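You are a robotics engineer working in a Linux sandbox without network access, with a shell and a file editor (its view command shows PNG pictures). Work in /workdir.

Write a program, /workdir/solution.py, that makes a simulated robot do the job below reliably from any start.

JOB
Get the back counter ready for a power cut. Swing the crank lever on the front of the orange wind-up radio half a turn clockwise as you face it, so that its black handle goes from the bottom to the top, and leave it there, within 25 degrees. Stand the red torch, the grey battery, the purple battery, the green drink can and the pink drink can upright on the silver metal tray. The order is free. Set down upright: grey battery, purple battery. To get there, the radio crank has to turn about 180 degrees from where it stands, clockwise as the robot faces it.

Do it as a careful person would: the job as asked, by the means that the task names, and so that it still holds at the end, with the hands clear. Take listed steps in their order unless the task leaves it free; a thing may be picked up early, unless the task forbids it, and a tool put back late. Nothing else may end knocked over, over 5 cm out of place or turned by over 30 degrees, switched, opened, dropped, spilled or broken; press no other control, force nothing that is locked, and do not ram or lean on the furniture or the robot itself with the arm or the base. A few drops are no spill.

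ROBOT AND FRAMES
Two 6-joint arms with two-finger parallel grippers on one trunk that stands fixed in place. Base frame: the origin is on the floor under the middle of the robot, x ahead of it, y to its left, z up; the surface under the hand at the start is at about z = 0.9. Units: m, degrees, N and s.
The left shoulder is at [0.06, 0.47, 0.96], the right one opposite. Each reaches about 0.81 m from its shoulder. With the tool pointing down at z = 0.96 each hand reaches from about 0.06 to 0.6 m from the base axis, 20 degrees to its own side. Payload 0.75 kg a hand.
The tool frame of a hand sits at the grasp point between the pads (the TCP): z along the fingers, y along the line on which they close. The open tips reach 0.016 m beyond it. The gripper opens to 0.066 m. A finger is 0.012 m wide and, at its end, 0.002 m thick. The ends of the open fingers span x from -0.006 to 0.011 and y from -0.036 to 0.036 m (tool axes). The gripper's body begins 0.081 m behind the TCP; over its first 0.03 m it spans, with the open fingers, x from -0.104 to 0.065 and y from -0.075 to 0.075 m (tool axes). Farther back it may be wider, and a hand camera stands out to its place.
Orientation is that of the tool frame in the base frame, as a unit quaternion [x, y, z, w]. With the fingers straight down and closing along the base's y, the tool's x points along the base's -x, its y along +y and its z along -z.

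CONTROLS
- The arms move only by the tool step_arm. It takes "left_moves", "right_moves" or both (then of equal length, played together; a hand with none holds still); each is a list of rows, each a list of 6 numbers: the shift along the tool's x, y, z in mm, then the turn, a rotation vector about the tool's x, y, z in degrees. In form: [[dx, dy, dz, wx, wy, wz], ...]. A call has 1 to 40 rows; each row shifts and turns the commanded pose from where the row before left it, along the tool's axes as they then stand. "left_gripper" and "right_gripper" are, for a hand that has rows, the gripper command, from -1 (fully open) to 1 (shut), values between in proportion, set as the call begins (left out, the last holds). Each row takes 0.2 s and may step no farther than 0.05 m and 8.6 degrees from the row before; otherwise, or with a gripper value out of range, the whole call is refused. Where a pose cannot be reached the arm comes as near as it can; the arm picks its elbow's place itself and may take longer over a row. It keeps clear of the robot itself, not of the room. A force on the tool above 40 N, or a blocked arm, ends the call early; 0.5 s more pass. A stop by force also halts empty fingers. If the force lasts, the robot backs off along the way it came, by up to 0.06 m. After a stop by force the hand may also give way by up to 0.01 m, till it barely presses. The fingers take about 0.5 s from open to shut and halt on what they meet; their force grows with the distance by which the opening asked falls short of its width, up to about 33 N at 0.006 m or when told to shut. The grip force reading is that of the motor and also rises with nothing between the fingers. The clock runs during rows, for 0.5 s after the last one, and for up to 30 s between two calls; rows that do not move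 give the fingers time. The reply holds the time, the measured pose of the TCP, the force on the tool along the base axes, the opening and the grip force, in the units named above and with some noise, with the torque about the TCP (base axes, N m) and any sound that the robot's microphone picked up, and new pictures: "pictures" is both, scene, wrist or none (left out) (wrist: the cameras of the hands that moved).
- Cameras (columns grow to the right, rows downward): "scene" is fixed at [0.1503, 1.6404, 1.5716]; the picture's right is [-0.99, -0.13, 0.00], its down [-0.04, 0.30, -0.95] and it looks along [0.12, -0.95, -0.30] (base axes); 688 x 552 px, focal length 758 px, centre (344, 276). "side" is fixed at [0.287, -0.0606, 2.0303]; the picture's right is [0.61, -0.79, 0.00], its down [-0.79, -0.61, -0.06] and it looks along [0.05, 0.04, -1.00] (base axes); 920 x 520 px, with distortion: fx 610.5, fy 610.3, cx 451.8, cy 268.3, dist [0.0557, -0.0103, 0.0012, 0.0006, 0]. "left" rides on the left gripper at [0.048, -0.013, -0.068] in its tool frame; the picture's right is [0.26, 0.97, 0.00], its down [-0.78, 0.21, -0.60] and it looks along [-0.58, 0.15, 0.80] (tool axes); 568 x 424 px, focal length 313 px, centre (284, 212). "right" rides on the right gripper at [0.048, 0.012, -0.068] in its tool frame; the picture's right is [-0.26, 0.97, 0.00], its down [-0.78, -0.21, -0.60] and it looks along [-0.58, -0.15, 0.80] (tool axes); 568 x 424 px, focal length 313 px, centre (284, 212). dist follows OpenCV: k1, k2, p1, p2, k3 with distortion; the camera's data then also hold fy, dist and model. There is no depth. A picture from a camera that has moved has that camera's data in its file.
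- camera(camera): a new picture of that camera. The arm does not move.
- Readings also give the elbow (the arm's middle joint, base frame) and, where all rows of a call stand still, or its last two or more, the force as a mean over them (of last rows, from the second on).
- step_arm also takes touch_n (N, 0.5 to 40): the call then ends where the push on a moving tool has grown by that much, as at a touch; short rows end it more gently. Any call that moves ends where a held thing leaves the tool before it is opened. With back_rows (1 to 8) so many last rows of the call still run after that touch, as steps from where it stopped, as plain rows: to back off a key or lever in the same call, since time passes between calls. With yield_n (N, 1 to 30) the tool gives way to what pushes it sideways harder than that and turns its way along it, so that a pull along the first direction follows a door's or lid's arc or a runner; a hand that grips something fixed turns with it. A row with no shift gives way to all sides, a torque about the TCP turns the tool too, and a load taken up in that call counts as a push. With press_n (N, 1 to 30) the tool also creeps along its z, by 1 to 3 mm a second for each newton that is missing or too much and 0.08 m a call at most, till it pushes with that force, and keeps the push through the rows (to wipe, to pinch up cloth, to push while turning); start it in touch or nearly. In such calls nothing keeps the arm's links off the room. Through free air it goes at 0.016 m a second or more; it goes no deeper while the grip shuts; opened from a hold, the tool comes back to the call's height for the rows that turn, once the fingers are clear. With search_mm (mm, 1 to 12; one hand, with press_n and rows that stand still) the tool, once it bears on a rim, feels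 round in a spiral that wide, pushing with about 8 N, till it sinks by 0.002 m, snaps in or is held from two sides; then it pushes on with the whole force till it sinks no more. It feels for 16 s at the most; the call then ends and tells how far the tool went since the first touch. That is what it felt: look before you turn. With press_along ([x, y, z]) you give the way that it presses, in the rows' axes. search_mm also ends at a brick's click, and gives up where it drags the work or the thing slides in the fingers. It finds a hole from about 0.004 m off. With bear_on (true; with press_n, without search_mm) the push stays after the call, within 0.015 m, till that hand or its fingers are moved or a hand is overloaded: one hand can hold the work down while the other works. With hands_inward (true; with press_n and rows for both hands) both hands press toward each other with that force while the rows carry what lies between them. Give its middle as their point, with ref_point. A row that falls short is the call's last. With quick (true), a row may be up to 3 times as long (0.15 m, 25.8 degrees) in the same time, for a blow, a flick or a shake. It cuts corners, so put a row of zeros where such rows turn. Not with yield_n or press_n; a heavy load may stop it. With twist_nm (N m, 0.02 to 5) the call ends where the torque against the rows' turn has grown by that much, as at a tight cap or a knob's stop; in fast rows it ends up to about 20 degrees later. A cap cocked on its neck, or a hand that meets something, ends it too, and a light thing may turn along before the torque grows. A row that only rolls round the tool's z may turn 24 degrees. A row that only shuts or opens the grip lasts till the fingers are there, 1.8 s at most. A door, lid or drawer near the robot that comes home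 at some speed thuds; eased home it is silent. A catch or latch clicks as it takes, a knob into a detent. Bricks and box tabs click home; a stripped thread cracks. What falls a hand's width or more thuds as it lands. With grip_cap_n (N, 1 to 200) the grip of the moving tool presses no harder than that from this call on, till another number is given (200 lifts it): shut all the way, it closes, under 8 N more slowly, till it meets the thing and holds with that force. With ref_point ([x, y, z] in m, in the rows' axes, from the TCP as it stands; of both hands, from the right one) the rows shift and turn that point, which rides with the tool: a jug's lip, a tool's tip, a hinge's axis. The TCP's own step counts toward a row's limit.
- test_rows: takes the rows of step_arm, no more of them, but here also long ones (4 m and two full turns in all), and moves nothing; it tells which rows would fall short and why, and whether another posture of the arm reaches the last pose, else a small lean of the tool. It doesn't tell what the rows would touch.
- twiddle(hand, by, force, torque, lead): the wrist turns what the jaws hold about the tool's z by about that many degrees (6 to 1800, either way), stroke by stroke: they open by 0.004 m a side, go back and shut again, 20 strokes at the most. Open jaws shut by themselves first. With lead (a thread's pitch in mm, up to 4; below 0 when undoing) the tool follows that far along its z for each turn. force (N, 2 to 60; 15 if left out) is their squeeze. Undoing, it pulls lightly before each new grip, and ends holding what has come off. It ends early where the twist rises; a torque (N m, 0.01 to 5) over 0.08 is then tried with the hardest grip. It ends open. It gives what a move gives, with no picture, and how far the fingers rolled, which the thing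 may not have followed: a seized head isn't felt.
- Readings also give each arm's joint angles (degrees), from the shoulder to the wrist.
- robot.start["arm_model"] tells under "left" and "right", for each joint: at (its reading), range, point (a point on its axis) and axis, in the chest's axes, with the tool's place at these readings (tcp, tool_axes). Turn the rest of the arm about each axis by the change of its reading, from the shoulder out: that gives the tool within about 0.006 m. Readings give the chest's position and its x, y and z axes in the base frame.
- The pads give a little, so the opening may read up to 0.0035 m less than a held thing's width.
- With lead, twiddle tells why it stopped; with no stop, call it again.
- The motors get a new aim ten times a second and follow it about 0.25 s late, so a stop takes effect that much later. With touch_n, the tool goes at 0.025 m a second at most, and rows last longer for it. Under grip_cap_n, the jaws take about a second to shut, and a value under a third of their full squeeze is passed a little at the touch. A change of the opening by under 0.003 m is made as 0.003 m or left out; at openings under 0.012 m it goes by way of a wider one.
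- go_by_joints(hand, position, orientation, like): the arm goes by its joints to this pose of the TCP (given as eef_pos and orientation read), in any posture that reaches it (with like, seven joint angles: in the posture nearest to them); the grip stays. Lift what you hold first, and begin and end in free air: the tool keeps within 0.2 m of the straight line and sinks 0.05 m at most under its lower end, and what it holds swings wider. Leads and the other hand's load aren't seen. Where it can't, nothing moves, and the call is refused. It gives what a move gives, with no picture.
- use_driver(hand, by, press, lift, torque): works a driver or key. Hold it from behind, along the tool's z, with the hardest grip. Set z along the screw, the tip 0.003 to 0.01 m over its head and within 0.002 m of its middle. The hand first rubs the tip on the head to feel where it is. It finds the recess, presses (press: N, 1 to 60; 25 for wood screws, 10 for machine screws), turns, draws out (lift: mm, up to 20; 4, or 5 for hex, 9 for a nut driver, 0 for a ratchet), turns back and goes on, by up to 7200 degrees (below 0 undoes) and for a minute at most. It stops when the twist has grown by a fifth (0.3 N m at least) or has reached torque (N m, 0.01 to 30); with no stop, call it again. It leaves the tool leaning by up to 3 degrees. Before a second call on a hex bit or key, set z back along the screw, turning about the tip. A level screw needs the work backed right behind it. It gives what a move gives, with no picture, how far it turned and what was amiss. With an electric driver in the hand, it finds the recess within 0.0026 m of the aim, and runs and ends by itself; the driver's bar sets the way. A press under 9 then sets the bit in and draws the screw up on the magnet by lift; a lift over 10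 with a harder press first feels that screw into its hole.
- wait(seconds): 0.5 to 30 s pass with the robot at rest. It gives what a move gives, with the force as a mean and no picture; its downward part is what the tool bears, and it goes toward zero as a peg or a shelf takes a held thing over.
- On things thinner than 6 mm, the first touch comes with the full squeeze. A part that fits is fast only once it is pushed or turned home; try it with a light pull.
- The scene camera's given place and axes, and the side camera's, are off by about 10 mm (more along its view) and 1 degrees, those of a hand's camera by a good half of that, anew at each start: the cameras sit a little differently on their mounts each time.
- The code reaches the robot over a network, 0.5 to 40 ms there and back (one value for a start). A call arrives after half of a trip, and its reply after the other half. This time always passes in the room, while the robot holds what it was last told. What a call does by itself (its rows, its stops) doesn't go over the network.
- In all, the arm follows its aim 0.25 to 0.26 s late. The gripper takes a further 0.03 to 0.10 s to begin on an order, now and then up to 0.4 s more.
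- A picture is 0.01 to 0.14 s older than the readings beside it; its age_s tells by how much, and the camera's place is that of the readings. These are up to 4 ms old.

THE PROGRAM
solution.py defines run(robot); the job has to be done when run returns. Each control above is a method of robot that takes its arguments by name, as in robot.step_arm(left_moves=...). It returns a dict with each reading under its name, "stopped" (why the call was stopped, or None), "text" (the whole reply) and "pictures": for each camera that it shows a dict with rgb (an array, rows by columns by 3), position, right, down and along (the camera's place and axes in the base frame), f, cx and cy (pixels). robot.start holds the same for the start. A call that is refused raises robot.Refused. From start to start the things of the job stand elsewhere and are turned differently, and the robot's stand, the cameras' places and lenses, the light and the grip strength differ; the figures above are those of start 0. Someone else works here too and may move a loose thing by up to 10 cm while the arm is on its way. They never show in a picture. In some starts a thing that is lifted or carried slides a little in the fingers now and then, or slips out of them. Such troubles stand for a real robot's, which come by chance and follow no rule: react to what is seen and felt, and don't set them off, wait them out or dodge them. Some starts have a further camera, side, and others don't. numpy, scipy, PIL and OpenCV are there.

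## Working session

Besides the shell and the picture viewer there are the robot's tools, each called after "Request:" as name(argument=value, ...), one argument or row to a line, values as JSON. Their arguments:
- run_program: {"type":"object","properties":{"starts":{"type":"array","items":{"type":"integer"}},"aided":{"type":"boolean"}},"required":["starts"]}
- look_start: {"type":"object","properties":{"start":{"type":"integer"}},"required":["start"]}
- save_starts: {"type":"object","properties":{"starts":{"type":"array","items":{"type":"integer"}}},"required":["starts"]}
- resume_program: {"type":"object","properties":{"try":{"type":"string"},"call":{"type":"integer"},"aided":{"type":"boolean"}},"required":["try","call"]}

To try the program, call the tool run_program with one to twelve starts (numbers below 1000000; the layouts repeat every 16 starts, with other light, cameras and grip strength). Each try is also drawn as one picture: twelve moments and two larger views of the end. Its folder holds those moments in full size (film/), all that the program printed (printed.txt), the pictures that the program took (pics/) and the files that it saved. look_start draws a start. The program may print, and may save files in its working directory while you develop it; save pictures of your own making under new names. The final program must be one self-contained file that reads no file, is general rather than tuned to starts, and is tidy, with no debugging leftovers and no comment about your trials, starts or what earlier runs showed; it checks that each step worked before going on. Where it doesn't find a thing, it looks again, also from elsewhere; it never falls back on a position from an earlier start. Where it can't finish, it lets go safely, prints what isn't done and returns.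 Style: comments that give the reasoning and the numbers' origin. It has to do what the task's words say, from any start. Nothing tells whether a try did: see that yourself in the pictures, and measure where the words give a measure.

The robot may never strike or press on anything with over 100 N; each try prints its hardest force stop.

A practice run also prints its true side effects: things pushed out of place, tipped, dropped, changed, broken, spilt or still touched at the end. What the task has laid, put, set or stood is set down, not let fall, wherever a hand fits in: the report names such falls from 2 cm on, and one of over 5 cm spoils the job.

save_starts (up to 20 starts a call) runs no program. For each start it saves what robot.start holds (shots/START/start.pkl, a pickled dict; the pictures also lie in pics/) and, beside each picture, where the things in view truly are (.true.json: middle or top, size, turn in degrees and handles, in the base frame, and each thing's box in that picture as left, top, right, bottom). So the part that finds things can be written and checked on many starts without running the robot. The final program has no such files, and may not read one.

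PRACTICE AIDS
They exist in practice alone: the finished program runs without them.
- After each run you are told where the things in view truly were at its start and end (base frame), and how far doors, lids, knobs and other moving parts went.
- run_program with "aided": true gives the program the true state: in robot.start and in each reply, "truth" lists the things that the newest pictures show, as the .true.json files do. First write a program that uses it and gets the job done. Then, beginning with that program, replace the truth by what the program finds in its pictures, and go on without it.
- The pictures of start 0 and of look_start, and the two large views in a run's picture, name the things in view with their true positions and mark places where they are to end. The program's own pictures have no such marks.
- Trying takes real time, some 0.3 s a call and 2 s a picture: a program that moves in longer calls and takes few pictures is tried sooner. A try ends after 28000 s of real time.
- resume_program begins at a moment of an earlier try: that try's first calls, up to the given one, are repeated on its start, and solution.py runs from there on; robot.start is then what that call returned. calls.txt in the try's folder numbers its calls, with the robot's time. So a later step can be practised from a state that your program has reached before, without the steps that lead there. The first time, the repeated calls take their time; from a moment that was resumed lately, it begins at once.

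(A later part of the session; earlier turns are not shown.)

View /workdir/view/e0.png

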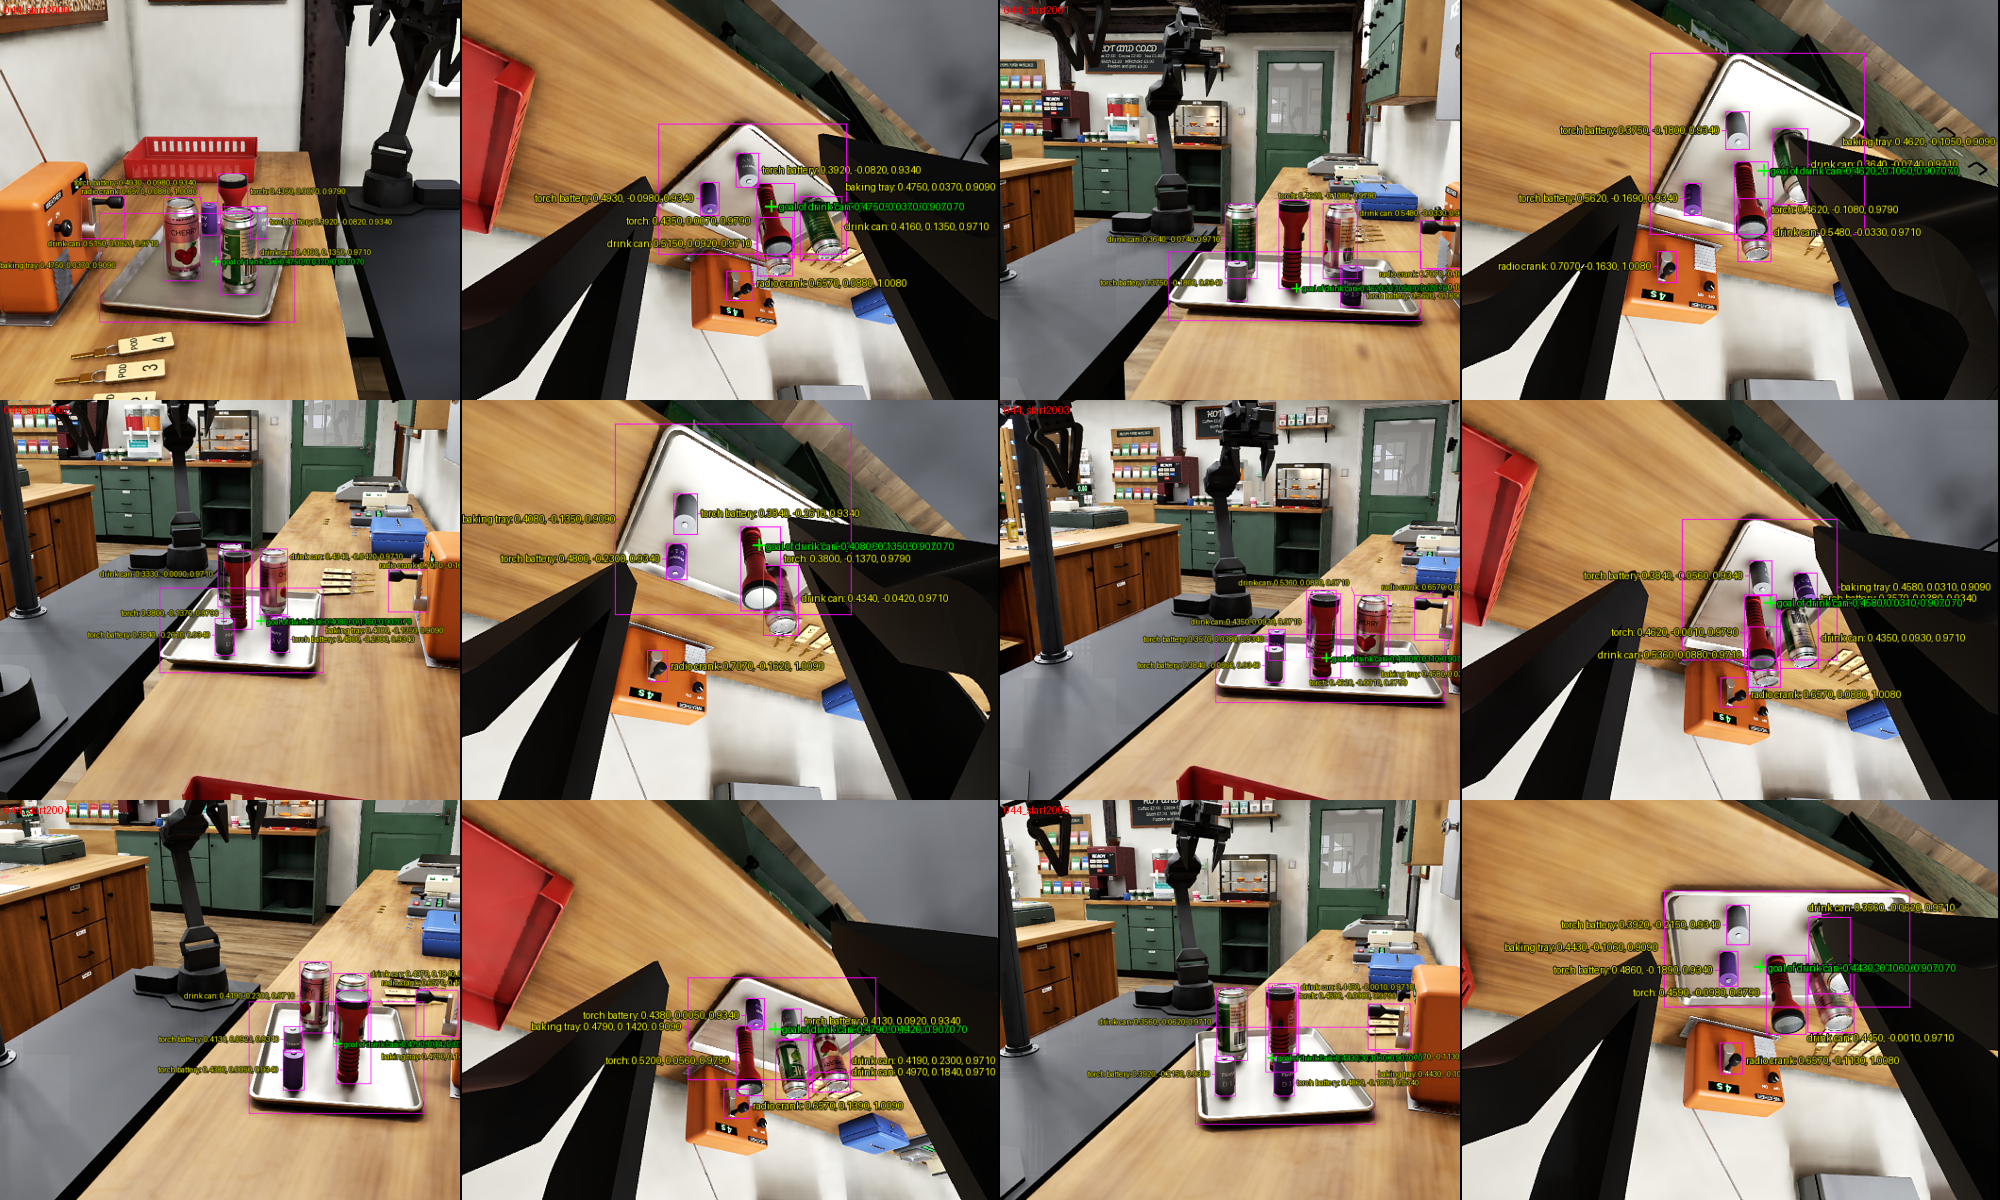

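View /workdir/view/e1.png

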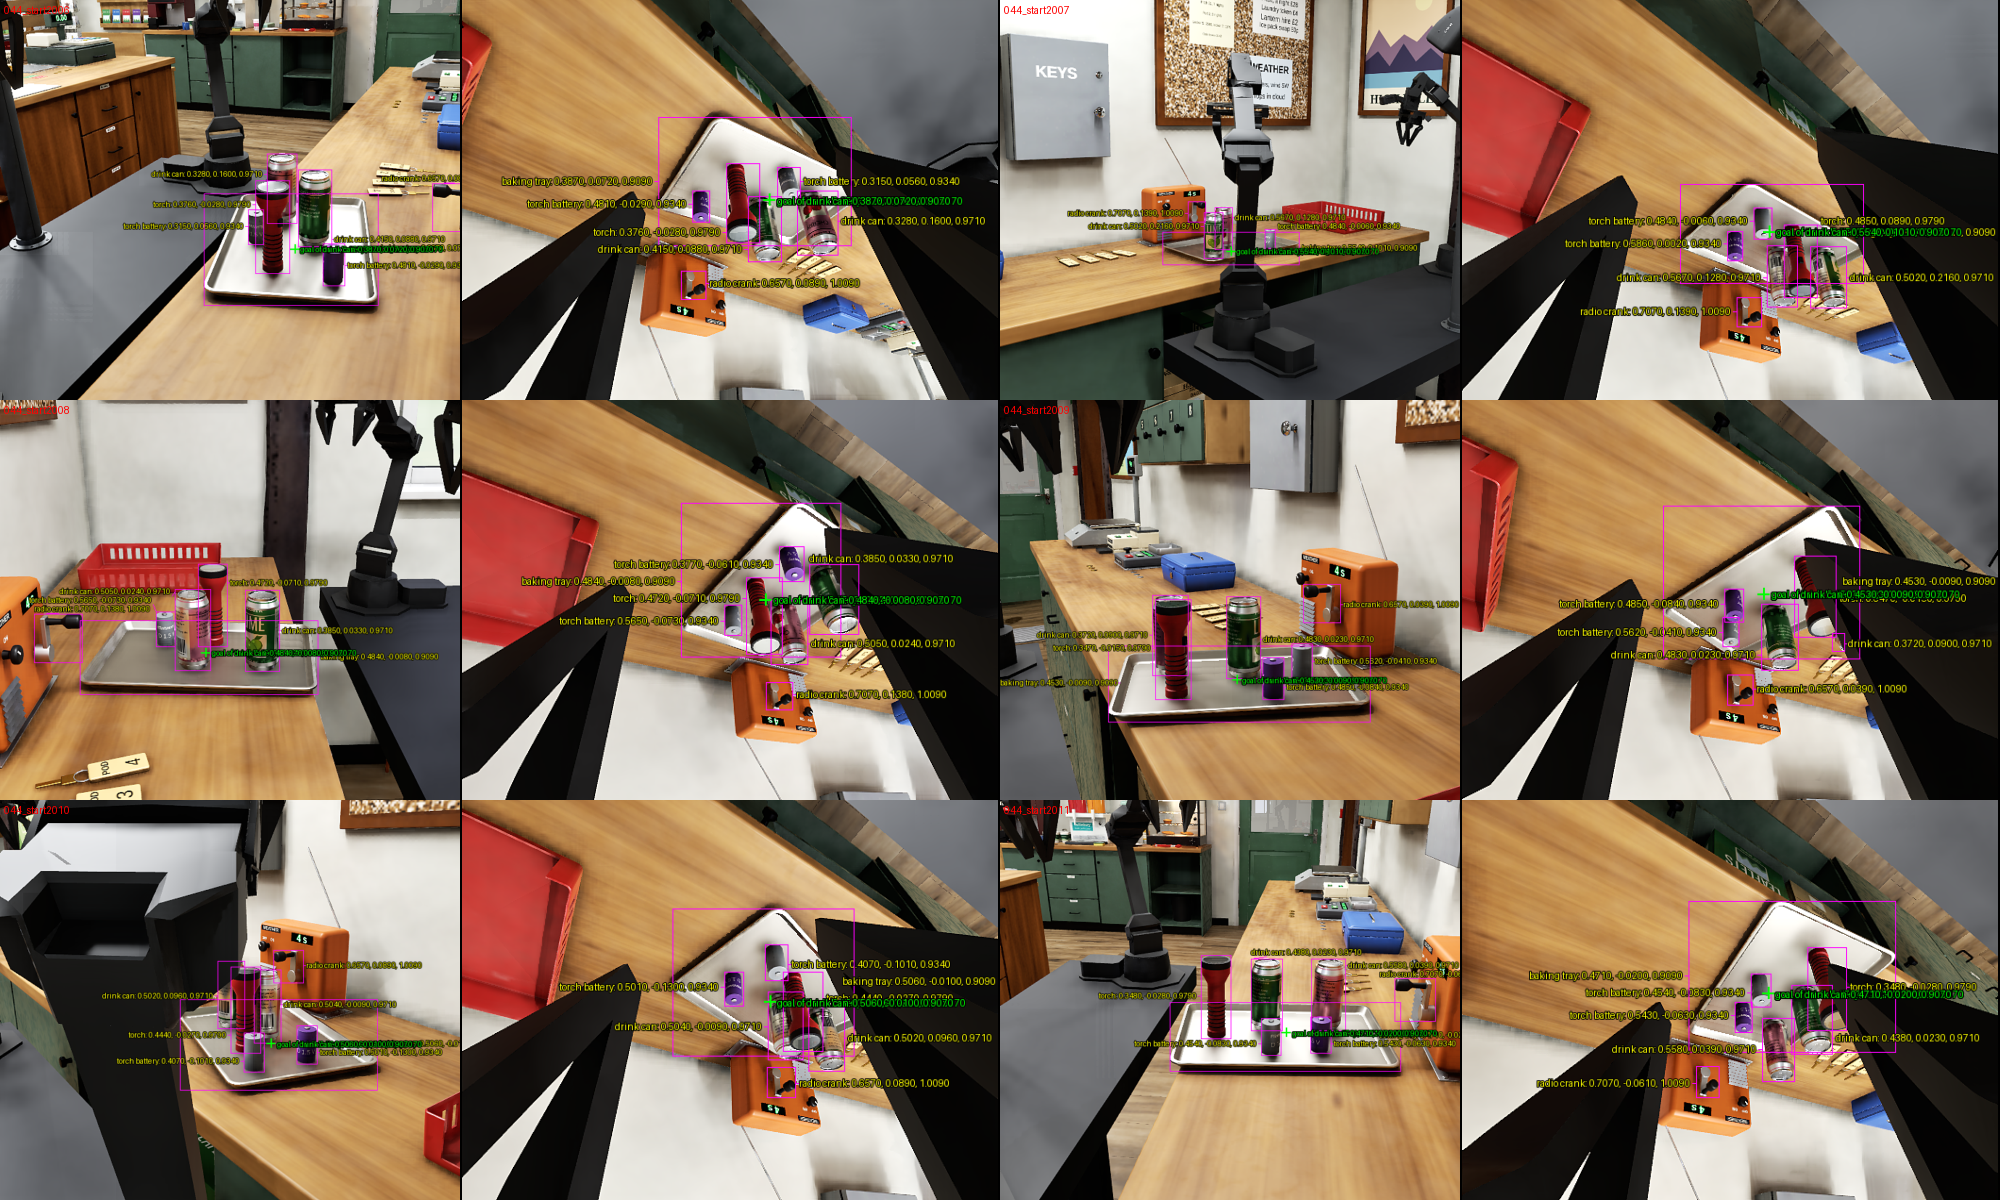

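Request:
run_program(
  starts=[2012,2013,2014,2015,2016,2017,2018,2019,2020,2021,2022,2023],
)

```text
start 2012: the program ran to its end; ended at 584 s after 248 calls; force stops 0; side effects: none; picture: runs/045_start2012/film.png
truly, at the start (base frame, m): radio crank middle [0.657, 0.14, 0.961], turned to 0.0 degrees (shut 0.0, open 360.0); torch battery middle [0.31, -0.302, 0.93], turned 109.0 degrees; baking tray middle [0.487, 0.164, 0.909], turned -178.0 degrees; torch middle [0.361, -0.21, 0.975], turned 24.0 degrees; torch battery middle [0.627, -0.199, 0.93], turned 52.0 degrees; drink can middle [0.319, 0.419, 0.967], turned 1.0 degrees; drink can middle [0.457, 0.412, 0.967], turned -74.0 degrees; wind-up radio power switch middle [0.67, 0.25, 1.035], turned to 0.0 degrees (shut 0.0, open 90.0); pod key middle [0.609, 0.43, 0.904], turned -72.0 degrees
truly, at the end (base frame, m): radio crank middle [0.657, 0.14, 1.009], turned to 179.8 degrees (shut 0.0, open 360.0); torch battery middle [0.348, 0.103, 0.934], turned 107.0 degrees; baking tray middle [0.487, 0.164, 0.909], turned -178.0 degrees; torch middle [0.442, 0.105, 0.979], turned 23.0 degrees; torch battery middle [0.376, 0.169, 0.934], turned 74.0 degrees; drink can middle [0.472, 0.204, 0.971], turned -21.0 degrees; drink can middle [0.565, 0.172, 0.971], turned -126.0 degrees
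truly, parts that move: radio crank turns from 0 (shut) to 360 (open) degrees: 0 at the start, -0.2 to 179.8 on the way, 179.8 at the end; wind-up radio power switch turns from 0 (shut) to 90 (open) degrees: 0 at the start, 0 to 0 on the way, 0 at the end
Done: the crank is at the top and the things are on the tray.

start 2013: the program ran to its end; ended at 886 s after 348 calls; force stops 0; side effects: cell grey tipped; picture: runs/045_start2013/film.png
truly, at the start (base frame, m): radio crank middle [0.707, 0.09, 0.961], turned to 0.0 degrees (shut 0.0, open 360.0); torch battery middle [0.55, -0.272, 0.93], turned -109.0 degrees; baking tray middle [0.486, 0.162, 0.909], turned 19.0 degrees; torch middle [0.511, -0.193, 0.975], turned -20.0 degrees; torch battery middle [0.59, -0.151, 0.93], turned -27.0 degrees; drink can middle [0.358, 0.552, 0.967], turned 108.0 degrees; drink can middle [0.414, 0.413, 0.967], turned -176.0 degrees; wind-up radio power switch middle [0.72, 0.2, 1.035], turned to 0.0 degrees (shut 0.0, open 90.0); pod key middle [0.615, 0.448, 0.904], turned -72.0 degrees
truly, at the end (base frame, m): radio crank middle [0.707, 0.089, 1.009], turned to 183.3 degrees (shut 0.0, open 360.0); torch battery middle [0.408, 0.054, 0.934], turned -128.0 degrees; baking tray middle [0.486, 0.162, 0.909], turned 19.0 degrees; torch middle [0.36, 0.149, 0.979], turned 28.0 degrees; torch battery middle [0.485, 0.08, 0.934], turned 26.0 degrees; drink can middle [0.47, 0.203, 0.971], turned 29.0 degrees; drink can middle [0.576, 0.162, 0.971], turned 133.0 degrees
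truly, parts that move: radio crank turns from 0 (shut) to 360 (open) degrees: 0 at the start, -0.1 to 183.3 on the way, 183.3 at the end; wind-up radio power switch turns from 0 (shut) to 90 (open) degrees: 0 at the start, 0 to 0 on the way, 0 at the end
Setback (red torch): the red torch doesn't show where it was
While carrying the grey battery: stopped in row 13 (right hand): the held thing left the tool; the commanded pose is now the measured one
The grey battery has slid 4 mm in the fingers.
Setback (grey battery): stopped in row 12 (right hand): the held thing left the tool; the commanded pose is now the measured one
Setback (grey battery): stopped in row 16 (right hand): the held thing left the tool; the commanded pose is now the measured one
Setback (grey battery): the grey battery doesn't show where it was put
Done: the crank is at the top and the things are on the tray.

start 2014: the program ran to its end; ended at 556 s after 243 calls; force stops 0; side effects: none; picture: runs/045_start2014/film.png
truly, at the start (base frame, m): radio crank middle [0.657, 0.14, 0.961], turned to 0.0 degrees (shut 0.0, open 360.0); torch battery middle [0.566, -0.308, 0.93], turned 165.0 degrees; baking tray middle [0.44, 0.099, 0.909], turned 149.0 degrees; torch middle [0.411, -0.17, 0.975], turned -66.0 degrees; torch battery middle [0.483, -0.176, 0.93], turned 82.0 degrees; drink can middle [0.37, 0.519, 0.967], turned -3.0 degrees; drink can middle [0.547, 0.45, 0.967], turned 97.0 degrees; wind-up radio power switch middle [0.67, 0.25, 1.035], turned to 0.0 degrees (shut 0.0, open 90.0); pod key middle [0.694, 0.43, 0.904], turned -72.0 degrees
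truly, at the end (base frame, m): radio crank middle [0.657, 0.14, 1.009], turned to 179.3 degrees (shut 0.0, open 360.0); torch battery middle [0.523, -0.037, 0.934], turned -89.0 degrees; baking tray middle [0.44, 0.099, 0.909], turned 149.0 degrees; torch middle [0.349, 0.085, 0.979], turned -43.0 degrees; torch battery middle [0.45, 0.016, 0.934], turned 115.0 degrees; drink can middle [0.397, 0.173, 0.971], turned -53.0 degrees; drink can middle [0.501, 0.102, 0.971], turned 59.0 degrees
truly, parts that move: radio crank turns from 0 (shut) to 360 (open) degrees: 0 at the start, 0 to 179.3 on the way, 179.3 at the end; wind-up radio power switch turns from 0 (shut) to 90 (open) degrees: 0 at the start, 0 to 0 on the way, 0 at the end; pod key cabinet door turns from 0 (shut) to 105 (open) degrees: 0 at the start, 0 to 0 on the way, 0 at the end
Done: the crank is at the top and the things are on the tray.

start 2015: the program ran to its end; ended at 558 s after 252 calls; force stops 0; side effects: none; picture: runs/045_start2015/film.png
truly, at the start (base frame, m): radio crank middle [0.707, -0.16, 0.961], turned to 0.0 degrees (shut 0.0, open 360.0); torch battery middle [0.517, -0.389, 0.93], turned -53.0 degrees; baking tray middle [0.477, -0.062, 0.909], turned -12.0 degrees; torch middle [0.419, -0.373, 0.975], turned 103.0 degrees; torch battery middle [0.624, -0.378, 0.93], turned -148.0 degrees; drink can middle [0.474, 0.19, 0.967], turned 5.0 degrees; drink can middle [0.447, 0.311, 0.967], turned -8.0 degrees; pod key middle [0.615, 0.266, 0.904], turned -72.0 degrees; wind-up radio power switch middle [0.72, -0.05, 1.035], turned to 0.0 degrees (shut 0.0, open 90.0); pod key middle [0.616, 0.322, 0.904], turned -78.0 degrees
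truly, at the end (base frame, m): radio crank middle [0.707, -0.16, 1.009], turned to 180.7 degrees (shut 0.0, open 360.0); torch battery middle [0.566, -0.088, 0.934], turned 17.0 degrees; baking tray middle [0.477, -0.062, 0.909], turned -12.0 degrees; torch middle [0.373, -0.079, 0.979], turned 139.0 degrees; torch battery middle [0.49, -0.138, 0.934], turned -90.0 degrees; drink can middle [0.483, -0.04, 0.971], turned -90.0 degrees; drink can middle [0.402, 0.025, 0.971], turned -39.0 degrees
truly, parts that move: radio crank turns from 0 (shut) to 360 (open) degrees: 0 at the start, -0.6 to 180.7 on the way, 180.7 at the end; wind-up radio power switch turns from 0 (shut) to 90 (open) degrees: 0 at the start, 0 to 0 on the way, 0 at the end; petty cash box lid turns from 0 (shut) to 105 (open) degrees: -0 at the start, -0 to -0 on the way, -0 at the end
The green can has slid 4 mm in the fingers.
Done: the crank is at the top and the things are on the tray.

start 2016: the program ran to its end; ended at 548 s after 252 calls; force stops 0; side effects: none; picture: runs/045_start2016/film.png
truly, at the start (base frame, m): radio crank middle [0.657, 0.09, 0.961], turned to 0.0 degrees (shut 0.0, open 360.0); torch battery middle [0.308, -0.386, 0.93], turned -103.0 degrees; baking tray middle [0.475, 0.037, 0.909], turned 82.0 degrees; torch middle [0.38, -0.243, 0.975], turned 52.0 degrees; torch battery middle [0.503, -0.314, 0.93], turned 45.0 degrees; drink can middle [0.364, 0.408, 0.967], turned 133.0 degrees; drink can middle [0.368, 0.303, 0.967], turned -91.0 degrees; pod key middle [0.565, 0.309, 0.904], turned -72.0 degrees; pod key middle [0.566, 0.365, 0.904], turned -78.0 degrees; wind-up radio power switch middle [0.67, 0.2, 1.035], turned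 to 0.0 degrees (shut 0.0, open 90.0)
truly, at the end (base frame, m): radio crank middle [0.657, 0.088, 1.008], turned to 185.1 degrees (shut 0.0, open 360.0); torch battery middle [0.387, -0.085, 0.934], turned -86.0 degrees; baking tray middle [0.475, 0.037, 0.909], turned 82.0 degrees; torch middle [0.468, -0.001, 0.979], turned 66.0 degrees; torch battery middle [0.49, -0.098, 0.934], turned 97.0 degrees; drink can middle [0.417, 0.134, 0.971], turned 101.0 degrees; drink can middle [0.522, 0.12, 0.971], turned -156.0 degrees
truly, parts that move: radio crank turns from 0 (shut) to 360 (open) degrees: 0 at the start, -0.3 to 185.1 on the way, 185.1 at the end; wind-up radio power switch turns from 0 (shut) to 90 (open) degrees: 0 at the start, 0 to 0 on the way, 0 at the end
Done: the crank is at the top and the things are on the tray.

start 2017: the program ran to its end; ended at 548 s after 247 calls; force stops 0; side effects: none; picture: runs/045_start2017/film.png
truly, at the start (base frame, m): radio crank middle [0.707, -0.16, 0.961], turned to 0.0 degrees (shut 0.0, open 360.0); torch battery middle [0.499, -0.315, 0.93], turned 85.0 degrees; baking tray middle [0.462, -0.105, 0.909], turned 3.0 degrees; torch middle [0.362, -0.361, 0.975], turned 51.0 degrees; torch battery middle [0.56, -0.293, 0.93], turned -6.0 degrees; drink can middle [0.393, 0.206, 0.967], turned -157.0 degrees; drink can middle [0.559, 0.103, 0.967], turned -95.0 degrees; pod key middle [0.615, 0.237, 0.904], turned -72.0 degrees; wind-up radio power switch middle [0.72, -0.05, 1.035], turned to 0.0 degrees (shut 0.0, open 90.0); pod key middle [0.616, 0.293, 0.904], turned -78.0 degrees
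truly, at the end (base frame, m): radio crank middle [0.707, -0.162, 1.009], turned to 183.8 degrees (shut 0.0, open 360.0); torch battery middle [0.392, -0.174, 0.934], turned 136.0 degrees; baking tray middle [0.462, -0.105, 0.909], turned 3.0 degrees; torch middle [0.473, -0.097, 0.979], turned 73.0 degrees; torch battery middle [0.579, -0.153, 0.934], turned 7.0 degrees; drink can middle [0.375, -0.074, 0.971], turned 166.0 degrees; drink can middle [0.559, -0.022, 0.971], turned -88.0 degrees
truly, parts that move: radio crank turns from 0 (shut) to 360 (open) degrees: 0 at the start, -0.1 to 183.8 on the way, 183.8 at the end; wind-up radio power switch turns from 0 (shut) to 90 (open) degrees: 0 at the start, 0 to 0 on the way, 0 at the end; pod key cabinet door turns from 0 (shut) to 105 (open) degrees: 0 at the start, 0 to 0 on the way, 0 at the end
Done: the crank is at the top and the things are on the tray.

start 2018: the program ran to its end; ended at 549 s after 248 calls; force stops 0; side effects: none; picture: runs/045_start2018/film.png
truly, at the start (base frame, m): radio crank middle [0.707, -0.16, 0.961], turned to 0.0 degrees (shut 0.0, open 360.0); torch battery middle [0.519, -0.614, 0.93], turned -22.0 degrees; baking tray middle [0.408, -0.135, 0.909], turned -87.0 degrees; torch middle [0.41, -0.465, 0.975], turned -179.0 degrees; torch battery middle [0.596, -0.366, 0.93], turned -98.0 degrees; drink can middle [0.389, 0.263, 0.967], turned 38.0 degrees; drink can middle [0.363, 0.148, 0.967], turned 133.0 degrees; pod key middle [0.586, 0.3, 0.904], turned -90.0 degrees; pod key middle [0.586, 0.243, 0.904], turned -84.0 degrees; petty cash box lid middle [0.723, 0.62, 0.976], turned to -0.0 degrees (shut 0.0, open 105.0); pod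 key middle [0.586, 0.186, 0.904], turned -78.0 degrees; petty cash box middle [0.725, 0.62, 0.926], turned -90.0 degrees; pod key middle [0.585, 0.13, 0.904], turned -72.0 degrees
truly, at the end (base frame, m): radio crank middle [0.707, -0.162, 1.008], turned to 185.4 degrees (shut 0.0, open 360.0); torch battery middle [0.375, -0.257, 0.934], turned 109.0 degrees; baking tray middle [0.408, -0.135, 0.909], turned -87.0 degrees; torch middle [0.371, -0.14, 0.979], turned -133.0 degrees; torch battery middle [0.471, -0.233, 0.934], turned -66.0 degrees; drink can middle [0.331, -0.039, 0.971], turned 36.0 degrees; drink can middle [0.435, -0.046, 0.971], turned 82.0 degrees
truly, parts that move: radio crank turns from 0 (shut) to 360 (open) degrees: 0 at the start, 0 to 185.4 on the way, 185.4 at the end; petty cash box lid turns from 0 (shut) to 105 (open) degrees: -0 at the start, -0 to -0 on the way, -0 at the end; wind-up radio power switch turns from 0 (shut) to 90 (open) degrees: 0 at the start, 0 to 0 on the way, 0 at the end
The grey battery has slid 23 mm in the fingers.
Done: the crank is at the top and the things are on the tray.

start 2019: the program ran to its end; ended at 631 s after 280 calls; force stops 0; side effects: none; picture: runs/045_start2019/film.png
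truly, at the start (base frame, m): radio crank middle [0.657, 0.09, 0.961], turned to 0.0 degrees (shut 0.0, open 360.0); torch battery middle [0.412, -0.322, 0.93], turned 139.0 degrees; baking tray middle [0.458, 0.031, 0.909], turned 15.0 degrees; torch middle [0.35, -0.215, 0.975], turned -152.0 degrees; torch battery middle [0.571, -0.219, 0.93], turned -39.0 degrees; drink can middle [0.386, 0.47, 0.967], turned -135.0 degrees; drink can middle [0.451, 0.289, 0.967], turned 16.0 degrees; pod key middle [0.533, 0.38, 0.904], turned -72.0 degrees; wind-up radio power switch middle [0.67, 0.2, 1.035], turned to 0.0 degrees (shut 0.0, open 90.0)
truly, at the end (base frame, m): radio crank middle [0.657, 0.087, 1.008], turned to 186.6 degrees (shut 0.0, open 360.0); torch battery middle [0.381, -0.06, 0.934], turned -141.0 degrees; baking tray middle [0.458, 0.031, 0.909], turned 15.0 degrees; torch middle [0.461, -0.007, 0.979], turned -143.0 degrees; torch battery middle [0.359, 0.034, 0.934], turned -18.0 degrees; drink can middle [0.435, 0.094, 0.971], turned 180.0 degrees; drink can middle [0.536, 0.082, 0.971], turned -12.0 degrees
truly, parts that move: radio crank turns from 0 (shut) to 360 (open) degrees: 0 at the start, 0 to 186.6 on the way, 186.6 at the end; wind-up radio power switch turns from 0 (shut) to 90 (open) degrees: 0 at the start, 0 to 0 on the way, 0 at the end
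The purple battery has slid 5 mm in the fingers.
Setback (grey battery): stopped in row 14 (right hand): the held thing left the tool; the commanded pose is now the measured one
The grey battery has slid 5 mm in the fingers.
The green can has slid 35 mm in the fingers.
Done: the crank is at the top and the things are on the tray.

start 2020: the program ran to its end; ended at 577 s after 245 calls; force stops 0; side effects: none; picture: runs/045_start2020/film.png
truly, at the start (base frame, m): radio crank middle [0.657, 0.14, 0.961], turned to 0.0 degrees (shut 0.0, open 360.0); torch battery middle [0.341, -0.252, 0.93], turned -22.0 degrees; baking tray middle [0.479, 0.142, 0.909], turned 102.0 degrees; torch middle [0.402, -0.143, 0.975], turned 105.0 degrees; torch battery middle [0.511, -0.242, 0.93], turned -160.0 degrees; drink can middle [0.344, 0.523, 0.967], turned -59.0 degrees; drink can middle [0.433, 0.468, 0.967], turned -3.0 degrees; wind-up radio power switch middle [0.67, 0.25, 1.035], turned to 0.0 degrees (shut 0.0, open 90.0); pod key middle [0.599, 0.43, 0.904], turned -72.0 degrees
truly, at the end (base frame, m): radio crank middle [0.657, 0.136, 1.008], turned to 188.9 degrees (shut 0.0, open 360.0); torch battery middle [0.421, 0.088, 0.934], turned 13.0 degrees; baking tray middle [0.479, 0.142, 0.909], turned 102.0 degrees; torch middle [0.528, 0.045, 0.979], turned 78.0 degrees; torch battery middle [0.44, -0.004, 0.934], turned -119.0 degrees; drink can middle [0.421, 0.219, 0.971], turned -100.0 degrees; drink can middle [0.501, 0.143, 0.971], turned -130.0 degrees
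truly, parts that move: radio crank turns from 0 (shut) to 360 (open) degrees: 0 at the start, -0.2 to 188.9 on the way, 188.9 at the end; wind-up radio power switch turns from 0 (shut) to 90 (open) degrees: 0 at the start, 0 to 0 on the way, 0 at the end
Done: the crank is at the top and the things are on the tray.

start 2021: the program ran to its end; ended at 558 s after 255 calls; force stops 0; side effects: none; picture: runs/045_start2021/film.png
truly, at the start (base frame, m): radio crank middle [0.657, -0.11, 0.961], turned to 0.0 degrees (shut 0.0, open 360.0); torch battery middle [0.504, -0.434, 0.93], turned 68.0 degrees; baking tray middle [0.443, -0.106, 0.909], turned -68.0 degrees; torch middle [0.416, -0.398, 0.975], turned -16.0 degrees; torch battery middle [0.688, -0.394, 0.93], turned -2.0 degrees; drink can middle [0.445, 0.176, 0.967], turned -4.0 degrees; drink can middle [0.482, 0.272, 0.967], turned -169.0 degrees; pod key middle [0.675, 0.35, 0.904], turned -90.0 degrees; petty cash box lid middle [0.673, 0.67, 0.976], turned to -0.0 degrees (shut 0.0, open 105.0); pod key middle [0.675, 0.293, 0.904], turned -84.0 degrees; petty cash box middle [0.675, 0.67, 0.926], turned -90.0 degrees; pod key middle [0.675, 0.236, 0.904], turned -78.0 degrees; wind-up radio power switch middle [0.67, 0.0, 1.035], turned to 0.0 degrees (shut 0.0, open 90.0); pod key middle [0.674, 0.18, 0.904], turned -72.0 degrees
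truly, at the end (base frame, m): radio crank middle [0.657, -0.113, 1.008], turned to 186.2 degrees (shut 0.0, open 360.0); torch battery middle [0.398, -0.213, 0.934], turned 70.0 degrees; baking tray middle [0.443, -0.106, 0.909], turned -68.0 degrees; torch middle [0.455, -0.093, 0.979], turned 16.0 degrees; torch battery middle [0.487, -0.18, 0.934], turned 54.0 degrees; drink can middle [0.35, -0.071, 0.971], turned -75.0 degrees; drink can middle [0.428, 0.005, 0.971], turned 158.0 degrees
truly, parts that move: radio crank turns from 0 (shut) to 360 (open) degrees: 0 at the start, 0 to 186.2 on the way, 186.2 at the end; petty cash box lid turns from 0 (shut) to 105 (open) degrees: -0 at the start, -0 to -0 on the way, -0 at the end; wind-up radio power switch turns from 0 (shut) to 90 (open) degrees: 0 at the start, 0 to 0 on the way, 0 at the end; pod key cabinet door turns from 0 (shut) to 105 (open) degrees: 0 at the start, 0 to 0 on the way, 0 at the end
The green can has slid 4 mm in the fingers.
Done: the crank is at the top and the things are on the tray.

start 2022: the program ran to its end; ended at 548 s after 243 calls; force stops 0; side effects: none; picture: runs/045_start2022/film.png
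truly, at the start (base frame, m): radio crank middle [0.657, 0.09, 0.961], turned to 0.0 degrees (shut 0.0, open 360.0); torch battery middle [0.436, -0.276, 0.93], turned 2.0 degrees; baking tray middle [0.387, 0.072, 0.909], turned -77.0 degrees; torch middle [0.285, -0.231, 0.975], turned 58.0 degrees; torch battery middle [0.562, -0.21, 0.93], turned -134.0 degrees; drink can middle [0.324, 0.351, 0.967], turned -179.0 degrees; drink can middle [0.375, 0.442, 0.967], turned 24.0 degrees; pod key middle [0.535, 0.38, 0.904], turned -72.0 degrees; pod key middle [0.536, 0.436, 0.904], turned -78.0 degrees; wind-up radio power switch middle [0.67, 0.2, 1.035], turned to 0.0 degrees (shut 0.0, open 90.0); pod key middle [0.536, 0.493, 0.904], turned -84.0 degrees
truly, at the end (base frame, m): radio crank middle [0.657, 0.09, 1.009], turned to 180.5 degrees (shut 0.0, open 360.0); torch battery middle [0.322, 0.054, 0.934], turned -17.0 degrees; baking tray middle [0.387, 0.072, 0.909], turned -77.0 degrees; torch middle [0.378, -0.03, 0.979], turned 66.0 degrees; torch battery middle [0.485, -0.032, 0.934], turned -115.0 degrees; drink can middle [0.42, 0.083, 0.971], turned 124.0 degrees; drink can middle [0.332, 0.158, 0.971], turned -21.0 degrees
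truly, parts that move: radio crank turns from 0 (shut) to 360 (open) degrees: 0 at the start, 0 to 180.5 on the way, 180.5 at the end; wind-up radio power switch turns from 0 (shut) to 90 (open) degrees: 0 at the start, 0 to 0 on the way, 0 at the end
Done: the crank is at the top and the things are on the tray.

start 2023: the program ran to its end; ended at 561 s after 264 calls; force stops 2, the hardest at 40 N; side effects: none; picture: runs/045_start2023/film.png
truly, at the start (base frame, m): radio crank middle [0.707, 0.14, 0.961], turned to 0.0 degrees (shut 0.0, open 360.0); torch battery middle [0.442, -0.279, 0.93], turned 131.0 degrees; baking tray middle [0.554, 0.101, 0.909], turned 91.0 degrees; torch middle [0.354, -0.107, 0.975], turned -111.0 degrees; torch battery middle [0.554, -0.133, 0.93], turned -88.0 degrees; drink can middle [0.572, 0.522, 0.967], turned -87.0 degrees; drink can middle [0.551, 0.427, 0.967], turned -86.0 degrees; wind-up radio power switch middle [0.72, 0.25, 1.035], turned to 0.0 degrees (shut 0.0, open 90.0)
truly, at the end (base frame, m): radio crank middle [0.707, 0.138, 1.008], turned to 185.1 degrees (shut 0.0, open 360.0); torch battery middle [0.49, -0.037, 0.934], turned 164.0 degrees; baking tray middle [0.554, 0.101, 0.909], turned 91.0 degrees; torch middle [0.523, 0.06, 0.979], turned -74.0 degrees; torch battery middle [0.588, -0.034, 0.934], turned -133.0 degrees; drink can middle [0.487, 0.19, 0.971], turned -128.0 degrees; drink can middle [0.582, 0.158, 0.971], turned -160.0 degrees
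truly, parts that move: radio crank turns from 0 (shut) to 360 (open) degrees: 0 at the start, -0.4 to 185.1 on the way, 185.1 at the end; wind-up radio power switch turns from 0 (shut) to 90 (open) degrees: 0 at the start, 0 to 0 on the way, 0 at the end; pod key cabinet door turns from 0 (shut) to 105 (open) degrees: 0 at the start, 0 to 0 on the way, 0 at the end; petty cash box lid turns from 0 (shut) to 105 (open) degrees: -0 at the start, -0 to -0 on the way, -0 at the end
Done: the crank is at the top and the things are on the tray.
```

```bash
cd /workdir && cat runs/045_start2013/printed.txt && ls runs/045_start2013/pics | tail -70 | tr '\n' ' ' && ls src && wc -l src/* && cat tools/pm.py
```

```text
Setback (red torch): the red torch doesn't show where it was
While carrying the grey battery: stopped in row 13 (right hand): the held thing left the tool; the commanded pose is now the measured one
The grey battery has slid 4 mm in the fingers.
Setback (grey battery): stopped in row 12 (right hand): the held thing left the tool; the commanded pose is now the measured one
Setback (grey battery): stopped in row 16 (right hand): the held thing left the tool; the commanded pose is now the measured one
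Setback (grey battery): the grey battery doesn't show where it was put
Done: the crank is at the top and the things are on the tray.
272_right.json 272_right.png 275_left.json 275_left.png 279_left.json 279_left.png 282_left.json 282_left.png 285_left.json 285_left.png 287_left.json 287_left.png 289_left.json 289_left.png 291_left.json 291_left.png 292_right.json 292_right.png 304_left.json 304_left.png 307_right.json 307_right.png 312_right.json 312_right.png 314_right.json 314_right.png 317_right.json 317_right.png 320_right.json 320_right.png 330_left.json 330_left.png 332_left.json 332_left.png 335_right.json 335_right.png 337_right.json 337_right.png 340_right.json 340_right.png 344_right.json 344_right.png 347_right.json 347_right.png 350_right.json 350_right.png 353_right.json 353_right.png 357_right.json 357_right.png 361_right.json 361_right.png 362_left.json 362_left.png 373_right.json 373_right.png 378_right.json 378_right.png 380_right.json 380_right.png 383_left.json 383_left.png 385_left.json 385_left.png 387_left.json 387_left.png 391_right.json 391_right.png 394_left.json 394_left.png 00_head.py
10_geom.py
20_view.py
30_solids.py
40_fixtures.py
50_reach.py
60_scene.py
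70_plan.py
80_arm.py
90_job.py
    13 src/00_head.py
   107 src/10_geom.py
   178 src/20_view.py
   267 src/30_solids.py
   156 src/40_fixtures.py
   151 src/50_reach.py
   174 src/60_scene.py
   291 src/70_plan.py
   168 src/80_arm.py
   482 src/90_job.py
  1987 total
import cv2,numpy as np,glob,sys
run,a,b=sys.argv[1],int(sys.argv[2]),int(sys.argv[3]); ims=[]
for f in sorted(glob.glob(f'/workdir/runs/{run}/pics/*t.png')):
    n=f.split('/')[-1][:-4]
    if a<=int(n[:3])<=b:
        im=cv2.resize(cv2.imread(f),(380,284)); cv2.putText(im,n,(5,20),0,0.7,(0,255,0),2); ims.append(im)
ims+=[0*ims[0]]*(-len(ims)%5)
cv2.imwrite('/workdir/view/a.png',np.vstack([np.hstack(ims[i:i+5]) for i in range(0,len(ims),5)]))
```

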